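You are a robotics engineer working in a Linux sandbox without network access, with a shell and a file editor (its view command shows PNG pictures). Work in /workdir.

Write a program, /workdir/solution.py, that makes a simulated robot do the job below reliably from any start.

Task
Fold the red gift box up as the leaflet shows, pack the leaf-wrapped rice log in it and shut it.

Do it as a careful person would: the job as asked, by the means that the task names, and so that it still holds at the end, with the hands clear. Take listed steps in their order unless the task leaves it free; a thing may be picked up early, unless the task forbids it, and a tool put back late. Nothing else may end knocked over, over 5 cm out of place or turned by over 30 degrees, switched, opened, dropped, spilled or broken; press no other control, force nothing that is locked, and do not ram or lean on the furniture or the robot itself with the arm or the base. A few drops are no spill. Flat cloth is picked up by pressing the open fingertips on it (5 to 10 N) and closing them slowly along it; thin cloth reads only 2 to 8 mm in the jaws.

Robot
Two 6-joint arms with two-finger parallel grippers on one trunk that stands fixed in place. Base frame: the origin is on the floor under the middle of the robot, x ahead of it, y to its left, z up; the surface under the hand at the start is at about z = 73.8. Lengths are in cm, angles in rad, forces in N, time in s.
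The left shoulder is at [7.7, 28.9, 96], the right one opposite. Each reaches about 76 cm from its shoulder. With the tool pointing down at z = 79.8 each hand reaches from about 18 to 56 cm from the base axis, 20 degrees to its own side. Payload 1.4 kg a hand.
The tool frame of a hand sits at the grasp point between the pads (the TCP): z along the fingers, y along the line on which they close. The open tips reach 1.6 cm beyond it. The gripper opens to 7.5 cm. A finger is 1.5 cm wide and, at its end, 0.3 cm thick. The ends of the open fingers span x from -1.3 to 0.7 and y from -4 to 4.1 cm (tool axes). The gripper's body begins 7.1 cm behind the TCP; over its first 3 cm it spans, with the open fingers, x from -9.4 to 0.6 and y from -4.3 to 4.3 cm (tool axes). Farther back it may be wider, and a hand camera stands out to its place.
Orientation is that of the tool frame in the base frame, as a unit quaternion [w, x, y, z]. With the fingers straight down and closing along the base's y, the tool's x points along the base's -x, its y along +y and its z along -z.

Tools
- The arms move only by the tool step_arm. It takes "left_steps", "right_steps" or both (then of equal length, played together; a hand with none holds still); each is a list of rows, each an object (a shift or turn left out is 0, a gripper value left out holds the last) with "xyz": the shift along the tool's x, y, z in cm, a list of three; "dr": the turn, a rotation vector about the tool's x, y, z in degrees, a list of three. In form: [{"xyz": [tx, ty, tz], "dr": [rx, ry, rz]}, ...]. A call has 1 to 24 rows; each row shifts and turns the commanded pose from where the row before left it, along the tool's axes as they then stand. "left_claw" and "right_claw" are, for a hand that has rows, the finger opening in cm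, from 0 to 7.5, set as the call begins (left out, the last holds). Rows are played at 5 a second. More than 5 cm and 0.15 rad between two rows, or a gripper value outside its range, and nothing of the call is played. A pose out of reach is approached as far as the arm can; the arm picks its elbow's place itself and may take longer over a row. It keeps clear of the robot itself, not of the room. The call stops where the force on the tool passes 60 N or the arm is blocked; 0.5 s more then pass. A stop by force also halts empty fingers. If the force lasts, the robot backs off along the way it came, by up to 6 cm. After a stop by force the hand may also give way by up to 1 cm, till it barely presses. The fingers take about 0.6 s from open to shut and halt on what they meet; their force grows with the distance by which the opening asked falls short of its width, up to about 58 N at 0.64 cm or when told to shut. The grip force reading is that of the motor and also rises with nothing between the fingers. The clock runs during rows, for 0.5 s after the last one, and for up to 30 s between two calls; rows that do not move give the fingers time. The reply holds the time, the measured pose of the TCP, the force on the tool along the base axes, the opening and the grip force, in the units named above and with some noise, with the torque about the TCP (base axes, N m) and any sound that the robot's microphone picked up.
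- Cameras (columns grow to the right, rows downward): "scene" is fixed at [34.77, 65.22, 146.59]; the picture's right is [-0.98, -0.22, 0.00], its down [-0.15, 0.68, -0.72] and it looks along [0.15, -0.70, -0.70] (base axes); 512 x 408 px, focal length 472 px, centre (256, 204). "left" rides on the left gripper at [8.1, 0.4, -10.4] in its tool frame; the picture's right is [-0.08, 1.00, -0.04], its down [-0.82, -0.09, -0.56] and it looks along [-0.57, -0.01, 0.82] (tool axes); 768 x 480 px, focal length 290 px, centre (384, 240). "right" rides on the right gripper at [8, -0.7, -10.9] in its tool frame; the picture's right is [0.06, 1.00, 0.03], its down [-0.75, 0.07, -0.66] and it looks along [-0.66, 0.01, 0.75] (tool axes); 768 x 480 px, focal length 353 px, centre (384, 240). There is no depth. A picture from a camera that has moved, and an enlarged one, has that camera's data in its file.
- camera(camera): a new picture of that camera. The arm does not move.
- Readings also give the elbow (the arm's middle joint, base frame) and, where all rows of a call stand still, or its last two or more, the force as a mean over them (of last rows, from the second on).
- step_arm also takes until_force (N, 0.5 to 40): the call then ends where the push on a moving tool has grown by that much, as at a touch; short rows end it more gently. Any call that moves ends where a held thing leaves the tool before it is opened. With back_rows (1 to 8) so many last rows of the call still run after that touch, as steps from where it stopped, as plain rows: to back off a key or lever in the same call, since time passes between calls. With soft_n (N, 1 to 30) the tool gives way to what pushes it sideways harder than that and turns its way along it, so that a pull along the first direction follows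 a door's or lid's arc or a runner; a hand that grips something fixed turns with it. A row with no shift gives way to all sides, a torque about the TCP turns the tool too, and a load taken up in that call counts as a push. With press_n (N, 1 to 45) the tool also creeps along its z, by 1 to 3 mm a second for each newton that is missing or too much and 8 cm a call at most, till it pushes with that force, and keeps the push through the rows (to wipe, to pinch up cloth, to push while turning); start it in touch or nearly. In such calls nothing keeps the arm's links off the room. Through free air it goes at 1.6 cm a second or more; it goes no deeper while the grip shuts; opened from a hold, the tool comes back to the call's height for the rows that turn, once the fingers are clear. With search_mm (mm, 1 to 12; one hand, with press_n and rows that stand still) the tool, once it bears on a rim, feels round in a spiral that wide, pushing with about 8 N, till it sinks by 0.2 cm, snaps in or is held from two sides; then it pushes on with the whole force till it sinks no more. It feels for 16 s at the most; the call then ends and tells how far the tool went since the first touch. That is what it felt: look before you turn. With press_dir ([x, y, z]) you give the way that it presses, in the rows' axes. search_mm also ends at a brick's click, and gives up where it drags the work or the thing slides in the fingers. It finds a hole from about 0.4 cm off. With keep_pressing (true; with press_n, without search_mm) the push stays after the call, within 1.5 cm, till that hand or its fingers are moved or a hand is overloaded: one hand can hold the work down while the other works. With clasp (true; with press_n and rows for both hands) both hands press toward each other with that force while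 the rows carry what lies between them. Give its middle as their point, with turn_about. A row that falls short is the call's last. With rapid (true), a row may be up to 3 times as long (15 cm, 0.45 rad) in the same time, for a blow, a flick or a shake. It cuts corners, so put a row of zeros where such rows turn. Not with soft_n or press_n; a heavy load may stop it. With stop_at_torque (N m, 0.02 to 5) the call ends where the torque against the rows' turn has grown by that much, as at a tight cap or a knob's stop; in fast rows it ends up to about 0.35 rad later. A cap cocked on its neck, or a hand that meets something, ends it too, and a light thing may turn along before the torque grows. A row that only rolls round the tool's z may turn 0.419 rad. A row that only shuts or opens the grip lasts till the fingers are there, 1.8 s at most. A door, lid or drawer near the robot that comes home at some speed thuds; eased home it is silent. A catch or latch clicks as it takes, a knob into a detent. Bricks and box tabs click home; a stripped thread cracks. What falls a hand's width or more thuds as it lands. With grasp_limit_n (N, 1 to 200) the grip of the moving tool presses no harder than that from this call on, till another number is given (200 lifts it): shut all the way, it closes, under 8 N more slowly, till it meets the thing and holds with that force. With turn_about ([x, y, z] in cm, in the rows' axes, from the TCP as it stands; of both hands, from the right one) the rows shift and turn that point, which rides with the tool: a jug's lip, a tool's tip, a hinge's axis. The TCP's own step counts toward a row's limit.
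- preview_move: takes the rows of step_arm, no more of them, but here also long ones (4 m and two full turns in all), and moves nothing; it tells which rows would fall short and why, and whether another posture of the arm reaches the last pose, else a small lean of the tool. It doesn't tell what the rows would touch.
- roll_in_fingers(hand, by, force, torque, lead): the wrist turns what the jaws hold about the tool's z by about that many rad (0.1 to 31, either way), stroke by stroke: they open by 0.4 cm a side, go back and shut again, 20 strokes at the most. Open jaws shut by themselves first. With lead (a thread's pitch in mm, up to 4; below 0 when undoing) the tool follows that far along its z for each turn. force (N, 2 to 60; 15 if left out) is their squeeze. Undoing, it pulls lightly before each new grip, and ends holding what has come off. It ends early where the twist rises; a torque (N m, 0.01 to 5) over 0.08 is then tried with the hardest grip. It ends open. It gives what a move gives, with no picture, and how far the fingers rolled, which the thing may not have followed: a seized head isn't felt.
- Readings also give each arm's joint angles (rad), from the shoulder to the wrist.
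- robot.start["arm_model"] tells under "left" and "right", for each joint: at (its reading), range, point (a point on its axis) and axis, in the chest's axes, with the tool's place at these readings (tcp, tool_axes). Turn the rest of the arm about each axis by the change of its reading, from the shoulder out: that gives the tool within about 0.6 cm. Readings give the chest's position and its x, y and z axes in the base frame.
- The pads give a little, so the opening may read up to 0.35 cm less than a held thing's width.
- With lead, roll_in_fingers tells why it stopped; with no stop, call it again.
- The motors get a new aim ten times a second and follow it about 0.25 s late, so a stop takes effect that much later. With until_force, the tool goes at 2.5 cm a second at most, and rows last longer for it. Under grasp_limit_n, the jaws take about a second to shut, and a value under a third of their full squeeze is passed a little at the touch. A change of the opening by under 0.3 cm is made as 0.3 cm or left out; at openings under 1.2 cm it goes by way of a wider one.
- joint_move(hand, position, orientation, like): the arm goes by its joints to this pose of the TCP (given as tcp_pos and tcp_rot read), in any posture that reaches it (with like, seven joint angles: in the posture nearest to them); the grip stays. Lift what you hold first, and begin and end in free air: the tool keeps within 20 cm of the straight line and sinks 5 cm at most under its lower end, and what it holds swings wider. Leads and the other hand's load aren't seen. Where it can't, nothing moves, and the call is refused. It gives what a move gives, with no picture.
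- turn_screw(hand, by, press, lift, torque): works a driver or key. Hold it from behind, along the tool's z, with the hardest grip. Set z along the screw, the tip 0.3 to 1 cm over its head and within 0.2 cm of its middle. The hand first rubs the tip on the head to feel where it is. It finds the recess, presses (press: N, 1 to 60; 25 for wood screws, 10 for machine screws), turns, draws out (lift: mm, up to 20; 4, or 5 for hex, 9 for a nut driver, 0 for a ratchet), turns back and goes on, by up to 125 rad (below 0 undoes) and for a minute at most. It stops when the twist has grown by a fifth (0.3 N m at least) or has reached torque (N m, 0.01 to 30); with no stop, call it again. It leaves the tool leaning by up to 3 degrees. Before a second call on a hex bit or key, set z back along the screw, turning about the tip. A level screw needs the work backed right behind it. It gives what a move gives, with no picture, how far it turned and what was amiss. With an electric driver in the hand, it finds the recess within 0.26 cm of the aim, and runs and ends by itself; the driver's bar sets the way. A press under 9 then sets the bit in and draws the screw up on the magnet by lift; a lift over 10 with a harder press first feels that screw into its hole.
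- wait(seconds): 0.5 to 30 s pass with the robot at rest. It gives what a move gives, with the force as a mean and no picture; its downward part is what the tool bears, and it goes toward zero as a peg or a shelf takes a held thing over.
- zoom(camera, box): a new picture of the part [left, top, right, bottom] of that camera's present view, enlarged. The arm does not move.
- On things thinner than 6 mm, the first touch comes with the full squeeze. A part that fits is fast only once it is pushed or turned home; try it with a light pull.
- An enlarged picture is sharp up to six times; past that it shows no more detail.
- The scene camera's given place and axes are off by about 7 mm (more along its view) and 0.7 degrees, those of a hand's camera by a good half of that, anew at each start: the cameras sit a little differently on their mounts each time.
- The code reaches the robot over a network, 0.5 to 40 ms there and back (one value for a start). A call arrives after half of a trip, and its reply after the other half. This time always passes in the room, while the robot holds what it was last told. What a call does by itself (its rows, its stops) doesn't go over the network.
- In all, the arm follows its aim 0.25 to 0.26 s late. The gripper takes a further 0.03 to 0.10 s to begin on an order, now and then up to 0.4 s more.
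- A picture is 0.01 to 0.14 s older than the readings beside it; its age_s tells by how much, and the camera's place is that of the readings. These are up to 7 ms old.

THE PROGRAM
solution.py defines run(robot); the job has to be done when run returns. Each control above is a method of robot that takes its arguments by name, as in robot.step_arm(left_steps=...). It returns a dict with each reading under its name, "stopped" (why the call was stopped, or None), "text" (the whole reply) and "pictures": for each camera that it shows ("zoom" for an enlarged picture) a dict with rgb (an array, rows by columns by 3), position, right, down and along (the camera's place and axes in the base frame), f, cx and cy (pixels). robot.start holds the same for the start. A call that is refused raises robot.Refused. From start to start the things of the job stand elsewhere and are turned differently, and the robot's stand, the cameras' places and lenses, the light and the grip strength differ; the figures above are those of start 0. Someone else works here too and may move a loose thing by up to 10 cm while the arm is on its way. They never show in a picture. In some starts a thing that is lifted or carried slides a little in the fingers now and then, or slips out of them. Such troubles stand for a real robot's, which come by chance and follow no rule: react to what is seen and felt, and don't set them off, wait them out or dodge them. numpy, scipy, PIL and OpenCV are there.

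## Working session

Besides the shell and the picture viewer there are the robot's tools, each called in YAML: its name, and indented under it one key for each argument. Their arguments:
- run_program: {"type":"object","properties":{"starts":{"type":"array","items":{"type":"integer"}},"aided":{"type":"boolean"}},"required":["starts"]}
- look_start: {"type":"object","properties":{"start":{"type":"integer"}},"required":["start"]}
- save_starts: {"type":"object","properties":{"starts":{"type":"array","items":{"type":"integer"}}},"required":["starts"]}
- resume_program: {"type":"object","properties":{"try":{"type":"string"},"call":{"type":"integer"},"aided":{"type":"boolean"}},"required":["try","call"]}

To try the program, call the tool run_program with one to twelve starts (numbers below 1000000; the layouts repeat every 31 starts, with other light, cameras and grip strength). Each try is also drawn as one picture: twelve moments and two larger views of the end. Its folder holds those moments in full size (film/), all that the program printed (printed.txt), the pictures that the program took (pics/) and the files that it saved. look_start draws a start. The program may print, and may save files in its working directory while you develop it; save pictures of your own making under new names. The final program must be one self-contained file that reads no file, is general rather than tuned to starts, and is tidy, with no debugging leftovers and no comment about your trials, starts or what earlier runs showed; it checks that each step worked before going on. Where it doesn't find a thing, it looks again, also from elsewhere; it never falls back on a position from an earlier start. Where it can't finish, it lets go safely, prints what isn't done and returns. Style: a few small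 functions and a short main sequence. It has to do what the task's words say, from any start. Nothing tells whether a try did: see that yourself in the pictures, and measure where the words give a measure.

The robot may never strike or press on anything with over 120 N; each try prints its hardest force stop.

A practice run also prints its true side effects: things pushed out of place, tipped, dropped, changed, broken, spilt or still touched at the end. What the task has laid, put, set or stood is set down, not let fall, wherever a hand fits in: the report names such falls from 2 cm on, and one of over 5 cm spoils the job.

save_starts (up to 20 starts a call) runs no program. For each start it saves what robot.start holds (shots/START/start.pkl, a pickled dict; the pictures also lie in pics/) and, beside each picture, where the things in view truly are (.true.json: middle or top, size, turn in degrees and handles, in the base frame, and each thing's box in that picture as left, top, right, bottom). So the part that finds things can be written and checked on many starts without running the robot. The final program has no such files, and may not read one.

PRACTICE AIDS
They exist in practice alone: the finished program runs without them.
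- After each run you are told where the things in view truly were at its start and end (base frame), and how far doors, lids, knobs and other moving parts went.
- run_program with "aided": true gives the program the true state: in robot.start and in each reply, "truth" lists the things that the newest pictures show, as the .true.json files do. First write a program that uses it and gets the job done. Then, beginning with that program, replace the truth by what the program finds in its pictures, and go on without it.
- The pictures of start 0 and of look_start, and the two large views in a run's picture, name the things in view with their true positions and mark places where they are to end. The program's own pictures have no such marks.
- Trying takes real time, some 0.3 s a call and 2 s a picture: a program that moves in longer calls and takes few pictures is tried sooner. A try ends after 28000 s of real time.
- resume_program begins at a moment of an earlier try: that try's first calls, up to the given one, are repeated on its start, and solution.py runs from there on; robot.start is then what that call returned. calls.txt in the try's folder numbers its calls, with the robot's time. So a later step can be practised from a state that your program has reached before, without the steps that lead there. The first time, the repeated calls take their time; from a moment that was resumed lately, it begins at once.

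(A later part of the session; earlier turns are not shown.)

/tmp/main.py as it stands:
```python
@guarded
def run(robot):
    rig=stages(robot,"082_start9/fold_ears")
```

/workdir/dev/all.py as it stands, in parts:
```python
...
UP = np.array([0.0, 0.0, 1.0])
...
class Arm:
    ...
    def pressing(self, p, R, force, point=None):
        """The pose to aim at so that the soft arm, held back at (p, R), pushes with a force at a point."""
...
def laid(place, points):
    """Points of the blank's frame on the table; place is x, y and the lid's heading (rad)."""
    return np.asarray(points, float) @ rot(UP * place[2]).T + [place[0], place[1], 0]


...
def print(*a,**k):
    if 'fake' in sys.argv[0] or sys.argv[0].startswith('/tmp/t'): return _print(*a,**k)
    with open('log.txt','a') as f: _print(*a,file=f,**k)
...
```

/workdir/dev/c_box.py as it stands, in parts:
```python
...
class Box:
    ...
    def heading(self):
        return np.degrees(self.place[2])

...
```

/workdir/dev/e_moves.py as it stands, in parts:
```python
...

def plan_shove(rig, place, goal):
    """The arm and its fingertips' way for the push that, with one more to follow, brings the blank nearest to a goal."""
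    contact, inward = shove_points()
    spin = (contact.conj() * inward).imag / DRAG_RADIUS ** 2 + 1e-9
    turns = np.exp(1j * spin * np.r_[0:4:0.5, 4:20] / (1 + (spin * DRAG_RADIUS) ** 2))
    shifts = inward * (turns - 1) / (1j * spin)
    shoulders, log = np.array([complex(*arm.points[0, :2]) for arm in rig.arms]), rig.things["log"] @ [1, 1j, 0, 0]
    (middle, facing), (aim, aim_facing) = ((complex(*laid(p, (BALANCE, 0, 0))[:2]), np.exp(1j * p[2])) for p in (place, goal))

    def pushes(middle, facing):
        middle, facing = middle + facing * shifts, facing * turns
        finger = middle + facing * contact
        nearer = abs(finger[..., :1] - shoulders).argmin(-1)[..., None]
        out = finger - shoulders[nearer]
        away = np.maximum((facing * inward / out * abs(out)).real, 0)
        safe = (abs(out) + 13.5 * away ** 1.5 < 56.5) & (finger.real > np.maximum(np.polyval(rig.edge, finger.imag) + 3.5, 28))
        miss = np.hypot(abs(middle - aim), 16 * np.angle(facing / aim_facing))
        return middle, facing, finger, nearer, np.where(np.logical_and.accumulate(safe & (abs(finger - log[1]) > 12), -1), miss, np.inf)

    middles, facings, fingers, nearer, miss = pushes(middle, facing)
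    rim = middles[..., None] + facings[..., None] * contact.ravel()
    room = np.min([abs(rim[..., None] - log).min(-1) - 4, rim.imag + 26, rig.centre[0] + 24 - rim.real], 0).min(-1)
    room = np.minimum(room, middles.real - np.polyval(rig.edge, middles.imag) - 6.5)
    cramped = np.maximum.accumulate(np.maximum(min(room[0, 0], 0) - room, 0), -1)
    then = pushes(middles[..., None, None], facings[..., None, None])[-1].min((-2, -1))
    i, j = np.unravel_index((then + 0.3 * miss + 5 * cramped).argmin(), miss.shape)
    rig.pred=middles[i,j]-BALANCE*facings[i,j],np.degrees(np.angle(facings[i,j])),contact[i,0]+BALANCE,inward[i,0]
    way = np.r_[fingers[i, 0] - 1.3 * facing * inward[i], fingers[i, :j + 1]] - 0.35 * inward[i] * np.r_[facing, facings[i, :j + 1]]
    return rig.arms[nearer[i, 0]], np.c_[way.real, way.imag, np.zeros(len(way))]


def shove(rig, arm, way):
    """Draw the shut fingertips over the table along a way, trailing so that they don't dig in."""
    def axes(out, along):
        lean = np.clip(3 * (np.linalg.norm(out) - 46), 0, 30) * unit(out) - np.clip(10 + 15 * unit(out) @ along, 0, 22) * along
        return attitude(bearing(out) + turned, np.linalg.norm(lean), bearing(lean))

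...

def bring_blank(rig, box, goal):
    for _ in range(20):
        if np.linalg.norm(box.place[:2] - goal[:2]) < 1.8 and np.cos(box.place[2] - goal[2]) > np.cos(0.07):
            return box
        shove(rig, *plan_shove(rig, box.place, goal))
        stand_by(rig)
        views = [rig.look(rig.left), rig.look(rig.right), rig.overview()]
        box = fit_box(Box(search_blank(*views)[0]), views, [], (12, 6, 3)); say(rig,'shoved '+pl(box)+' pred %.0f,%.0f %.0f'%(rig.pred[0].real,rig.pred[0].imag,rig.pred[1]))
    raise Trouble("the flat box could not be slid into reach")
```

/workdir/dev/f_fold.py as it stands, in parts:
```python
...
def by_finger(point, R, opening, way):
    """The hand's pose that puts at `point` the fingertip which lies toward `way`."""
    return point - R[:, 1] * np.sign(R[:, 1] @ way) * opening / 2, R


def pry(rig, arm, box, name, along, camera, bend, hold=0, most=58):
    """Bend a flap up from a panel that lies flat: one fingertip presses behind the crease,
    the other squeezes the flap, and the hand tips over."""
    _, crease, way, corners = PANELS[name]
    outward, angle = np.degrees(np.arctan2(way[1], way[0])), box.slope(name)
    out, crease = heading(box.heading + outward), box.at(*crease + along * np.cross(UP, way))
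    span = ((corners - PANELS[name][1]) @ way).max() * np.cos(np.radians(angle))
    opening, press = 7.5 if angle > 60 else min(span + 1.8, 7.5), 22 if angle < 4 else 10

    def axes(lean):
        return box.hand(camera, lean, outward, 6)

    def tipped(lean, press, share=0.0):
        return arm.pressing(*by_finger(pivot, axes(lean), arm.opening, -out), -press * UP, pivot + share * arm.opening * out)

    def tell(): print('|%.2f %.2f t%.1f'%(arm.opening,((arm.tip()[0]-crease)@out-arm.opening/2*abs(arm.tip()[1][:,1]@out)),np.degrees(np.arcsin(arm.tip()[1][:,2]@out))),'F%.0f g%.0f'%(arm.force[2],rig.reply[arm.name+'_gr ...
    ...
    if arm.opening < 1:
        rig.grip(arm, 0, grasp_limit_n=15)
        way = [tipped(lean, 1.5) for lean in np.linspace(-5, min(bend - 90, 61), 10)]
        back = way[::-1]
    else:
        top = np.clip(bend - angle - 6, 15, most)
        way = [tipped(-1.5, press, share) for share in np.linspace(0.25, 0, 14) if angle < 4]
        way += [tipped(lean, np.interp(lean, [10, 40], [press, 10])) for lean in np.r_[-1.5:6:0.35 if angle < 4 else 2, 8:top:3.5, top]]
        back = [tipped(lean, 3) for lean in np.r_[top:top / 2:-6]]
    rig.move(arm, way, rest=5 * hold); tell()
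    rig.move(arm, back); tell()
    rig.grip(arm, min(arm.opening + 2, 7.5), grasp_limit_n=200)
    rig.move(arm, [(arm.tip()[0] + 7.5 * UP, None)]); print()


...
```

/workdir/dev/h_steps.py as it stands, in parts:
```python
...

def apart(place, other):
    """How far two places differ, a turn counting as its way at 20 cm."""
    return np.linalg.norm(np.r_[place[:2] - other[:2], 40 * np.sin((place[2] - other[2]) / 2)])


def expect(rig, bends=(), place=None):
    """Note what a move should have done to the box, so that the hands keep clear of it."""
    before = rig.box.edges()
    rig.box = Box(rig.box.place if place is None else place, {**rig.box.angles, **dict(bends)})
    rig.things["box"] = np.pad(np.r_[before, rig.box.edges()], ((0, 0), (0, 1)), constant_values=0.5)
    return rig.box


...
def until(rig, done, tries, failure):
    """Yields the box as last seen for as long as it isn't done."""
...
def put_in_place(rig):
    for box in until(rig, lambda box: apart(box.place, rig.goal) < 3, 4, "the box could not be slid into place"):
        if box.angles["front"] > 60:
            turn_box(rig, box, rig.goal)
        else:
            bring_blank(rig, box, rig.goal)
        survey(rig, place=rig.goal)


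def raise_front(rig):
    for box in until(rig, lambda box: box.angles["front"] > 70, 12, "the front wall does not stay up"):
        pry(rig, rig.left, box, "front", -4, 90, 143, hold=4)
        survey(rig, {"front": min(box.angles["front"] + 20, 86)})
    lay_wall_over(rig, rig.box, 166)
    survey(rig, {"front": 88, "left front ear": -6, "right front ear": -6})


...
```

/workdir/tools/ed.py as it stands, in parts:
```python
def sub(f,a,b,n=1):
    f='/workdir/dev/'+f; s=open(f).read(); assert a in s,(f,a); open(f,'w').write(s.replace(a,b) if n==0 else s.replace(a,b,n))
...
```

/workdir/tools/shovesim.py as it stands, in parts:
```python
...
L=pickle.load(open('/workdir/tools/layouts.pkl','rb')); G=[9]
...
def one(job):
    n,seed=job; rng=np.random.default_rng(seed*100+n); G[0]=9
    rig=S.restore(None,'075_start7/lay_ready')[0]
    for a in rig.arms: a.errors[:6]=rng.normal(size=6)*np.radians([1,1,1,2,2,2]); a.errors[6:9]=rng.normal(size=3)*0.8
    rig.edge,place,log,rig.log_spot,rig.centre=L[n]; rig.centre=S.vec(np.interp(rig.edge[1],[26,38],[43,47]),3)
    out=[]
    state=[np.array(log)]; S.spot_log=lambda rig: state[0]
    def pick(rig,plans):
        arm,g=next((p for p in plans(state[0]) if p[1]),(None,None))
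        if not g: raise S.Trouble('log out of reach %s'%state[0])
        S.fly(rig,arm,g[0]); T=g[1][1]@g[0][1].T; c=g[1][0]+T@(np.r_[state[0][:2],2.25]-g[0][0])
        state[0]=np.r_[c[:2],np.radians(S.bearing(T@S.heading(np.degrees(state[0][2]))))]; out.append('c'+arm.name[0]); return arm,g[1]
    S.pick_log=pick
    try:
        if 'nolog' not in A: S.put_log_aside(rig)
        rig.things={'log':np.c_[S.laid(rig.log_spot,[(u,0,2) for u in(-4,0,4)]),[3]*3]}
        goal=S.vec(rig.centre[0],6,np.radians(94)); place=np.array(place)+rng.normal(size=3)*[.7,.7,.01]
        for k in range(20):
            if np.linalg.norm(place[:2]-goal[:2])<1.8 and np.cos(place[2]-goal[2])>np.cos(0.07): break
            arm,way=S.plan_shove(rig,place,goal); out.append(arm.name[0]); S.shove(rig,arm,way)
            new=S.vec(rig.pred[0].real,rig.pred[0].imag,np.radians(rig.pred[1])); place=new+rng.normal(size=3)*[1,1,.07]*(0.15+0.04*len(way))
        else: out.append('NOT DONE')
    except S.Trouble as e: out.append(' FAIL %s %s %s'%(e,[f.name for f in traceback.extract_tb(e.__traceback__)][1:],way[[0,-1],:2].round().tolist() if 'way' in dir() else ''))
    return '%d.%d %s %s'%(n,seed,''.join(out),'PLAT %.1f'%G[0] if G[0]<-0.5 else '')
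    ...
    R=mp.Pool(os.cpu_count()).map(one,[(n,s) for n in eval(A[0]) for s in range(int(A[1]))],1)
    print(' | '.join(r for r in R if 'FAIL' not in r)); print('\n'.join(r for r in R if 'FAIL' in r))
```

```bash
cd /workdir; cat > /tmp/t2.py <<'E'
import sys; sys.path.insert(0,'/workdir/tools'); sys.argv=['x','nolog']
import shovesim as M; S=M.S; np=S.np
print({n:(round(l[0][0],2),l[0][1]) for n,l in M.L.items()})
old=S.plan_shove
def plan(rig,place,goal):
    print('%.0f,%.0f,%.0f'%(place[0],place[1],np.degrees(place[2])),end=' '); return old(rig,place,goal)
S.plan_shove=plan
for j in ((7,2),(21,1),(19,0),(19,2),(27,3)): print(M.L[j[0]][3].round(1)); print(M.one(j)[:60])
E
python3 /tmp/t2.py | sed 's/np.float64//g'
```

```text
{0: ((-0.0), 27), 1: ((-0.0), 31), 2: ((-0.04), 38), 3: ((-0.08), 25), 4: ((0.04), 24), 5: ((-0.0), 29), 6: ((-0.0), 23), 7: ((-0.2), 36), 8: ((-0.08), 21), 9: ((-0.04), 19), 10: ((-0.0), 29), 11: ((-0.04), 25), 12: ((-0.04), 27), 13: ((-0.04), 28), 14: ((-0.0), 27), 15: ((0.08), 30), 16: ((0.2), 16), 17: ((-0.0), 22), 18: ((0.12), 30), 19: ((-0.04), 30), 20: ((0.12), 27), 21: ((-0.0), 38), 22: ((0.04), 27), 23: ((-0.0), 29), 24: ((0.04), 30), 25: ((-0.04), 30), 26: ((-0.12), 24), 27: ((-0.28), 33), 28: ((-0.0), 26), 29: ((-0.0), 24), 30: ((0.08), 21)}
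[ 63.6 -19.2   0.7]
58,23,169 50,6,159 44,17,154 46,13,136 45,-3,110 42,3,102 42,6,105 43,3,99 42,5,103 42,3,101 42,5,102 42,2,99 41,7,105 42,4,99 41,5,101 41,6,100 41,6,99 41,6,100 41,6,101 41,5,100 7.2 lrllrrlrlrlrlrrrrrlrNOT DONE 
[ 63.6 -19.2   0.7]
49,7,2 44,1,24 42,-5,38 47,9,50 42,-0,61 46,6,72 44,-2,81 45,5,98 45,5,96 45,5,99 44,4,98 44,4,99 44,4,98 44,4,98 44,4,98 44,4,99 45,4,100 45,4,99 45,3,98 45,3,98 21.1 llrlrlrlrlrrrrrrlrrrNOT DONE 
[ 63.6 -19.2   0.7]
47,2,46 48,-3,66 48,-5,71 49,-2,76 49,-7,82 49,-6,83 48,-7,82 49,-4,87 48,-5,84 48,-6,87 49,7,99 48,7,101 45,7,105 45,4,99 19.0 llrlrlrllrlllr 
[ 63.6 -19.2   0.7]
47,2,46 48,-1,60 48,-4,71 48,-5,77 48,-5,78 48,-5,78 48,-4,79 48,-6,80 48,-5,80 48,-6,80 48,-5,83 48,-8,84 49,6,93 50,5,105 49,9,99 47,5,89 45,4,101 44,6,101 19.2 lllrrrlrrrlrlrllrl 
[ 63.6 -19.2   0.7]
55,9,-149 51,12,-177 44,11,157 50,-4,129 41,5,105 41,3,102 40,5,99 41,4,89 42,8,92 46,1,100 27.3 rrlrlrlrlr 
```

```bash
cd /workdir; for s in 2 9 13 17; do echo "== $s"; awk '/SAVED lay_ready/{f=1} /SAVED fold_ears/{f=0} f' runs/082_start$s/log.txt | grep -E "survey|pry|SAVED" | sed -E 's/.*survey (\[[^]]*\] -?[0-9]+).*/\1/; s/ *pry ([a-z ]*[0-9-]*) .*/\1/; s/SAVED ([a-z_]*).*/\n\1:/' | tr -s ' ' | tr '\n' ' '; echo; done; awk '/SAVED lay_ready/{f=1} f' runs/082_start2/log.txt | head -14 | cut -c1-200
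```

```text
== 2
 lay_ready: front 0 [43. 4.9] 92 front 4 [42.2 5.6] 96 front 3 [53.6 -9.5] 134 [ 37.8 -18.5] 168 [30.4 -3.7] 174 [ 32.3 -18.4] 124 [ 30. -12.7] 115 [ 29.8 -10.8] 113 [ 30.1 -11.3] 115 
== 9
 lay_ready: front -3 [39.8 6. ] 92 front -2 [38.9 6.1] 92 front -2 [38.3 6.8] 94 front 2 [37.3 8. ] 93 front 7 [37.4 7.7] 95 front 40 [37.3 6.5] 95 [37.6 6.2] 96  raise_front: [42.3 5.8] 94 tuck 0 [42.3 5.8] 94 tuck 4 [42.1 5.7] 94 tuck 8 [42.3 5. ] 95 tuck 8 [42.3 4.4] 95 [42.6 8.1] 100  raise_back: [41.9 3.2] 0  face_front: left inner -1 [41.5 2.5] 0 left inner 7 [40.4 2.2] -3 right inner -4 [40.3 0.7] -3 right inner -2 [39.8 1.1] -2 right inner 5 [39.1 1.6] 1  lift_sides: [41.9 2.7] 0 [42.3 2.3] 0 [42.6 2.5] 0 
== 13
 lay_ready: front -3 [43.9 5.7] 91 front 3 [42.5 5.9] 91 front 10 [42.3 5.8] 92 front 40 [41.7 4.3] 91 [42.2 4.2] 92  raise_front: [45.1 5.8] 94 tuck -1 [44.5 5.8] 94 tuck 6 [43.7 5.6] 93 [44.7 7.1] 100  raise_back: [41.3 2.8] -0  face_front: left inner -1 [40.3 2.9] -2 right inner -6 [39.3 3. ] -0 right inner 5 [37.7 4. ] 4  lift_sides: [41.4 2.6] -0 [43.7 3.8] 13 [43.7 3.8] 13 [44.3 3.3] 12 [44.2 3.2] 13 
== 17
 lay_ready: front -4 [41.9 5. ] 91 front 5 [42.2 5. ] 94 front 38 [42.4 4.4] 96 [42.5 4.3] 96  raise_front: tuck -1 [42.2 4.3] 96 tuck 9 [41.8 4.7] 95 tuck 9 [41.8 4.2] 96 tuck 9 [41.9 3.7] 96 tuck 9 [41.9 2.8] 96 [41.5 5.7] 98  raise_back: [42.1 2.7] 0  face_front: left inner -2 [41.9 2.2] -0 left inner 2 [41.8 1.2] -0 right inner -3 [41.3 0.3] 0 right inner -4 [40.7 -0.8] 1 right inner 0 [40.6 -1. ] 0  lift_sides: [41.9 2.9] 0 [42.1 2.8] 0 [42.4 2.6] 0 [42.4 2.7] 0 
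SAVED lay_ready call 132
   pry front 0 143 |6.97 -0.97 t-1.1 F23 g5 |0.00 -0.51 t52.3 F3 g30 |0.00 1.32 t31.8 F2 g30 
#145 survey [43.   4.9] 92  {} box [42.1, 5.4, 73.5] 91 t0 F=3
   pry front 4 143 |6.03 -0.55 t-1.4 F6 g4 |0.00 -0.18 t52.7 F4 g10 |0.00 1.38 t31.8 F-1 g10 
#157 survey [42.2  5.6] 96  {} box [41.3, 6.1, 73.5] 96 t0 
   pry front 3 143 |6.72 -0.76 t-0.3 F22 g7 |0.00 -0.85 t50.4 F3 g2    !! 164  heard: thud
|0.00 1.37 t31.6 F0 g2 
#170 survey [53.6 -9.5] 134 OFF[31.51 -4.68 -1.81] {F?:3>-13 B?:-0>24 lid?:-0>19 tuck?:-0>17} box [21.2, -4.3, 14.8] -123 t130 
#173 survey [ 37.8 -18.5] 168 OFF[ 15.67 -13.67  -1.21] {F?:3>99 B?:-0>-15 lid?:-0>-24 tuck?:-0>9 eBR?:0>-9} box [21.2, -4.3, 14.8] -123 t130 
#176 survey [30.4 -3.7] 174 OFF[ 8.33  1.15 -1.12] {F?:3>105 lid?:-0>-48 tuck?:-0>-11 eBR?:0>-9 oR?:-1>6 iR?:1>-13} box [21.2, -4.3, 14.8] -123 t130 
Trouble in raise_front: the left hand cannot reach [27.4 -5.9  9. ]
   at [('raise_front', 1413), ('lay_wall_over', 1085), ('hold_down', 1030), ('fly', 855)]
#179 survey [ 32.3 -18.4] 124 OFF[ 10.15 -13.62  -1.99] {F?:3>-2 B?:-0>-7 lid?:-0>-38 tuck?:-0>-10 eFL?:0>20 eBL?:0>23 oL?:-0>65 iL?:-0>5 wL?:0>-13 eFR?:0>61 eBR?:0>-3 oR?:-1>81 iR?:1>6 wR?:0>-15} box
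#182 survey [ 30.  -12.7] 115 OFF[ 7.93 -7.86 -2.13] {F?:3>83 B?:-0>-13 lid?:-0>-57 tuck?:-0>38 eFL?:0>24 eBL?:0>66 oL?:-0>78 wL?:0>94 eFR?:0>81 eBR?:0>-11 oR?:-1>93} box [21.2, -4.3, 14.8] -123 t130 
```

```bash
cd /workdir; python3 - <<'E'
import sys; sys.path.insert(0,'tools')
from ed import *
sub('e_moves.py','def plan_shove(rig, place, goal):','def plan_shove(rig, place, goal, haste):')
sub('e_moves.py','then + 0.3 * miss + 5 * cramped','(1 - haste) * then + haste * miss + 4 * cramped')
sub('e_moves.py','13.5 * away ** 1.5 < 56.5','14 * away ** 1.5 < 56.5')
sub('e_moves.py','''    for _ in range(20):
        if np.linalg.norm(box.place[:2] - goal[:2]) < 1.8 and np.cos(box.place[2] - goal[2]) > np.cos(0.07):
            return box
        shove(rig, *plan_shove(rig, box.place, goal))''','''    for stroke in range(24):
        if apart(box.place, goal) < np.interp(stroke, [6, 16], [2.5, 6.5]):
            return box
        shove(rig, *plan_shove(rig, box.place, goal, 0.7 if stroke % 3 == 2 else 0.25))''')
s=open('dev/h_steps.py').read(); a=s.index('def apart'); b=s.index('def expect'); ap=s[a:b]
open('dev/h_steps.py','w').write(s[:a]+s[b:])
sub('e_moves.py','def bring_blank',ap+'def bring_blank')
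sub('h_steps.py','''    for box in until(rig, lambda box: apart(box.place, rig.goal) < 3, 4, "the box could not be slid into place"):''','''    def placed(box):
        return apart(box.place, rig.goal) < (3 if box.angles["front"] > 60 else 7.5)

    for box in until(rig, placed, 4, "the box could not be slid into place"):''')
sub('h_steps.py','"front", -4, 90','"front", -2.8, 90')
sub('f_fold.py','''    out, crease = heading(box.heading + outward), box.at(*crease + along * np.cross(UP, way))
''','''    crease, due = (laid(place, crease + along * np.cross(UP, way)) for place in (box.place, rig.goal))
    out, across = heading(box.heading + outward), heading(box.heading + outward + 90)
''')
sub('f_fold.py','''    def tipped(lean, press, share=0.0):
        return arm.pressing(*by_finger(pivot, axes(lean), arm.opening, -out), -press * UP, pivot + share * arm.opening * out)
''','''    def tipped(lean, press, share=0.0, slide=0.0):
        at = pivot + slide * across
        return arm.pressing(*by_finger(at, axes(lean), arm.opening, -out), -press * UP, at + share * arm.opening * out)
''')
sub('f_fold.py','''        back = [tipped(lean, 3) for lean in np.r_[top:top / 2:-6]]''','''        astray = np.clip((due - crease) @ across, -2.5, 2.5)
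        back = [tipped(top, 8, 0, astray)] + [tipped(lean, 3, 0, astray) for lean in np.r_[top:top / 2:-6]]''')
s=open('tools/shovesim.py').read()
s=s.replace("for k in range(20):","for k in range(24):").replace("if np.linalg.norm(place[:2]-goal[:2])<1.8 and np.cos(place[2]-goal[2])>np.cos(0.07): break","if S.apart(place,goal)<np.interp(k,[6,16],[2.5,6.5]):\n                m=place[0]-np.polyval(rig.edge,place[1]+5.4); out.append('' if m>7 and k<9 else ' (%.0f,%.0f,%.0f m%.1f)'%(*place[:2],np.degrees(place[2]),m)); break").replace("S.plan_shove(rig,place,goal)","S.plan_shove(rig,place,goal,0.7 if k%3==2 else 0.25)")
s=s.replace("print(' | '.join(r for r in R if 'FAIL' not in r))","print(np.mean([len(r.split()[1])-2 for r in R]),' | '.join(r for r in R if 'FAIL' not in r and len(r.split())>2))")
open('tools/shovesim.py','w').write(s)
E
./mk.sh < /tmp/main.py; time python3 tools/shovesim.py "range(31)" 4 | tr -s ' '; sed -n 90,218p dev/c_box.py
```

```text
4.717741935483871 1.0 crllrlrlrrr (41,6,94 m10.4) | 2.0 crlrllrllr (44,5,92 m6.3) | 2.2 crlrlrlrllrr (43,5,95 m5.8) | 7.2 crcrlrllrrlrllrllrlr (40,6,100 m6.6) | 19.0 crllrlrrllrllrlrr (49,5,89 m19.7) | 19.3 crllrlrrlrl (43,7,93 m13.1) | 20.0 crllllrlllr (43,5,94 m14.9) | 21.1 crcrllrlrrlrllr (43,5,94 m4.8) | 21.2 crcrlrrlrllr (45,5,94 m6.6) | 25.1 crlrlrlllrlrllrrrrlrlr (38,6,94 m8.7) | 25.2 crlrllllrllrlrllrr (38,6,95 m8.5) | 27.3 crrrlrlrlrl (43,5,94 m13.1) 
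17.0 crlr FAIL the right hand cannot reach [ 47.2 -12.5 0. ] ['shove', 'move', 'track'] [[34.0, -17.0], [47.0, -13.0]] 
        axes, origins = [rot(UP * self.place[2])], [self.at(0, 0, CARD / 2)]
        for name in NAMES[1:]:
            parent, point, way, _ = PANELS[name]
            R, origin = axes[NAMES.index(parent)], origins[NAMES.index(parent)]
            axes.append(R @ rot(vec(way[1], -way[0], 0) * np.radians(self.angles[name])))
            origins.append(origin + (R - axes[-1]) @ point)
        return np.array(axes), np.array(origins)

    def edges(self):
        axes, origins = self.frames
        return np.einsum("nij,nj->ni", axes[EDGE_PANEL], EDGE_POINTS) + origins[EDGE_PANEL]

    def hidden(self, points, eye):
        """Which of the points lie behind a panel."""
        axes, origins = self.frames
        a, b = (points - origins[:, None]) @ axes, (eye - origins[:, None]) @ axes
        hit = a + (b - a) * (a[..., 2:] / (a[..., 2:] - b[..., 2:] + 1e-9))
        return ((a[..., 2] * np.sign(b[..., 2]) < -0.05) & ((hit + UP) @ PANEL_SIDES < 0).all(2)).any(0)

    def outline(self, view):
        """The edges that a camera sees: their indices, pixels, and outward normals in the picture."""
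        axes, points = self.frames[0][EDGE_PANEL], self.edges()
        outward, face = np.einsum("nij,nj->ni", axes, EDGE_OUTWARD), axes[:, :, 2]
        pixels = view.project(points)
        along, out, thick = (view.project(points + step) - pixels
                             for step in (0.6 * np.cross(face, outward), 0.1 * outward, 0.4 * CARD * face))
        normals = unit(along)[:, ::-1] * [-1, 1]
        normals *= np.sign((normals * out).sum(1))[:, None]
        pixels += normals * (abs((normals * thick).sum(1)) * (EDGE_CREASE < 0))[:, None]
        bent = np.array([abs(self.angles[name]) > 25 for name in NAMES] + [True])[EDGE_CREASE]
        inside = ((pixels > 4) & (pixels < np.array(view.rgb.shape[1::-1]) - 4)).all(1)
        seen = np.flatnonzero(bent & inside & (np.linalg.norm(along, axis=1) > 1.5))
        seen = seen[~self.hidden(points[seen], view.p)]
        return seen, pixels[seen], normals[seen]

    def silhouette(self, view):
        mask = np.zeros(view.rgb.shape[:2], np.uint8)
        for (_, _, _, corners), R, origin in zip(PANELS.values(), *self.frames):
            cv2.fillConvexPoly(mask, np.int32(16 * view.project(corners @ R.T + origin)), 1, shift=4)
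        return mask


def contrast(view, pixels, normals, span):
    """How strongly red card ends at each offset across the given edges."""
    steps = np.arange(-span - 2.5, span + 2.6, 0.5)
    colours = view.colours(pixels[:, None] + normals[:, None] * steps[:, None])
    tone = np.log(colours + 25)
    change = np.linalg.norm(tone[:, 3:-7] - tone[:, 7:-3], axis=2) + 1.5 * (redness(colours[:, 3:-7]) - redness(colours[:, 7:-3]))
    return steps[5:-5], np.nan_to_num(change) * (redness(colours[:, :-10]) > 0.24) * (redness(colours[:, 10:]) > 0.04)


def card_map(view, box):
    """For each pixel near the box, its area (cm2): positive where it looks like card, negative elsewhere."""
    red, scale = redness(view.smooth), view.f / np.linalg.norm(view.p - box.at(0, 0))
    coloured = np.ptp(view.smooth, axis=-1) / (view.smooth.max(-1) + 10) > 0.17
    near = coloured & (cv2.distanceTransform(1 - box.silhouette(view), cv2.DIST_L2, 3) < 9 * scale)
    table, card = np.percentile(np.r_[red[near], 0.1, 0.4], [25, 90])
    evidence = np.clip((red - 0.5 * table - 0.5 * card) * 5 / (card - table + 1e-3), -1, 1)
    return np.float32(np.where(coloured, evidence, -0.2) / scale ** 2)


def match(box, views):
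    """How well the pictures bear out the box's edges and its silhouette."""
    total = 0.0
    for view in views:
        _, pixels, normals = box.outline(view)
        clear = redness(view.colours(pixels[:, None])[:, 0]) > 0.04
        total += (np.clip(contrast(view, pixels, normals, 1.5)[1].max(1) / 0.15, 0, 1) - 0.1 - 0.35 * clear).sum()
        total += np.vdot(view.card, box.silhouette(view).astype(np.float32))
    return total


def find_box(box, views, names):
    """The box as the pictures show it, sought round an expected one whose named creases may be at any angle."""
    def best(boxes):
        return max(boxes, key=lambda other: match(other, views))

    def bend(box, chain, span, step):
        turns = sorted(np.arange(-span, span + 1, step), key=abs)
        boxes = (box.changed(0, zip(chain, np.diff(np.r_[0, slopes, 0]))) for slopes in itertools.product(turns, repeat=max(len(chain) - 1, 1)))
        return best([box] + [other for other in boxes if all(RANGES[name][0] < other.angles[name] < RANGES[name][1] for name in chain)])

    def slide(box, step, count):
        for way in np.diag([step, step, 0.06 * step]):
            box = best(box.changed(way * i) for i in range(-count, count + 1))
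        return box

    for view in views:
        view.card = card_map(view, box)
    for step, count, ranges in ((2, 6, ()), (0.7, 4, (10, 6, 3)), (0.25, 2, (4, 2.5))):
        box = slide(box, step, count)
        if step > 0.5 and ("back" in names or box.angles["back"] > 20):
            box = bend(box, ("back", "lid", "tuck"), 96 if step > 1 else 40, 12 if step > 1 else 8)
        for name in NAMES[1:]:
            if name in names or name in NAMES[:5]:
                box = bend(box, [name], 120 if name in names or name == "tuck" else 24, 8 if step > 1 else 4)
        box = fit_box(box, views, [name for name in NAMES[1:] if "top" not in name], ranges)
    return box


def fit_box(box, views, names, ranges):
    """The box moved, and the named creases bent, onto the edges in the pictures."""
    spread = np.r_[2, 2, 0.1, [10] * len(names), ([0.04] * 3 + [0.002] * 3) * len(views)]
    x, poses = np.zeros(len(spread)), [(view.p, view.R) for view in views]

    def state(x):
        slips = x[3 + len(names):].reshape(-1, 6)
        return box.changed(x[:3], zip(names, x[3:])), [(p + s[:3], rot(s[3:]) @ R) for (p, R), s in zip(poses, slips)]

    for span in ranges:
        found, now = [], state(x)[0]
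        for view in views:
            seen, pixels, normals = now.outline(view)
            steps, change = contrast(view, pixels, normals, span)
            keep = change.max(1) > 0.07
            offsets = steps[(np.sqrt(np.maximum(change, 0)) * (1 - 0.3 * abs(steps) / span)).argmax(1)]
            found.append((seen[keep], (view.project(now.edges()[seen]) + normals * offsets[:, None])[keep], normals[keep]))

        def misses(x):
            moved, eyes = state(x)
            points = moved.edges()
            gaps = np.concatenate([((view.project(points[seen], eye) - pixels) * normals).sum(1)
                                   for view, eye, (seen, pixels, normals) in zip(views, eyes, found)])
            return np.r_[np.sign(gaps) * np.sqrt(np.log1p((gaps / max(0.8, span / 5)) ** 2)), x / spread]

        x = least_squares(misses, x, x_scale=spread, max_nfev=8).x
        for view, eye in zip(views, state(x)[1]):
            view.p, view.R = eye
    return state(x)[0]
real	1m52.203s
user	3m30.546s
sys	0m9.949s
```

```bash
cd /workdir && wc dev/*.py && cat mk.sh
```

```text
   295   1635  13617 dev/a_core.py
  1726  10633  85422 dev/all.py
   220   1375  10660 dev/b_flat.py
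   218   1450  11389 dev/c_box.py
    70    485   3932 dev/d_things.py
   116    548   7156 dev/dbg.py
   229   1557  11525 dev/e_moves.py
   251   1975  14005 dev/f_fold.py
    94    629   4503 dev/g_lid.py
   233    979   8635 dev/h_steps.py
  3452  21266 170844 total
#!/bin/bash
# usage: mk.sh < experiment main
cd /workdir; cat dev/[a-z]_*.py dev/dbg.py > dev/all.py; cat dev/all.py - > solution.py; python3 -m py_compile solution.py
```

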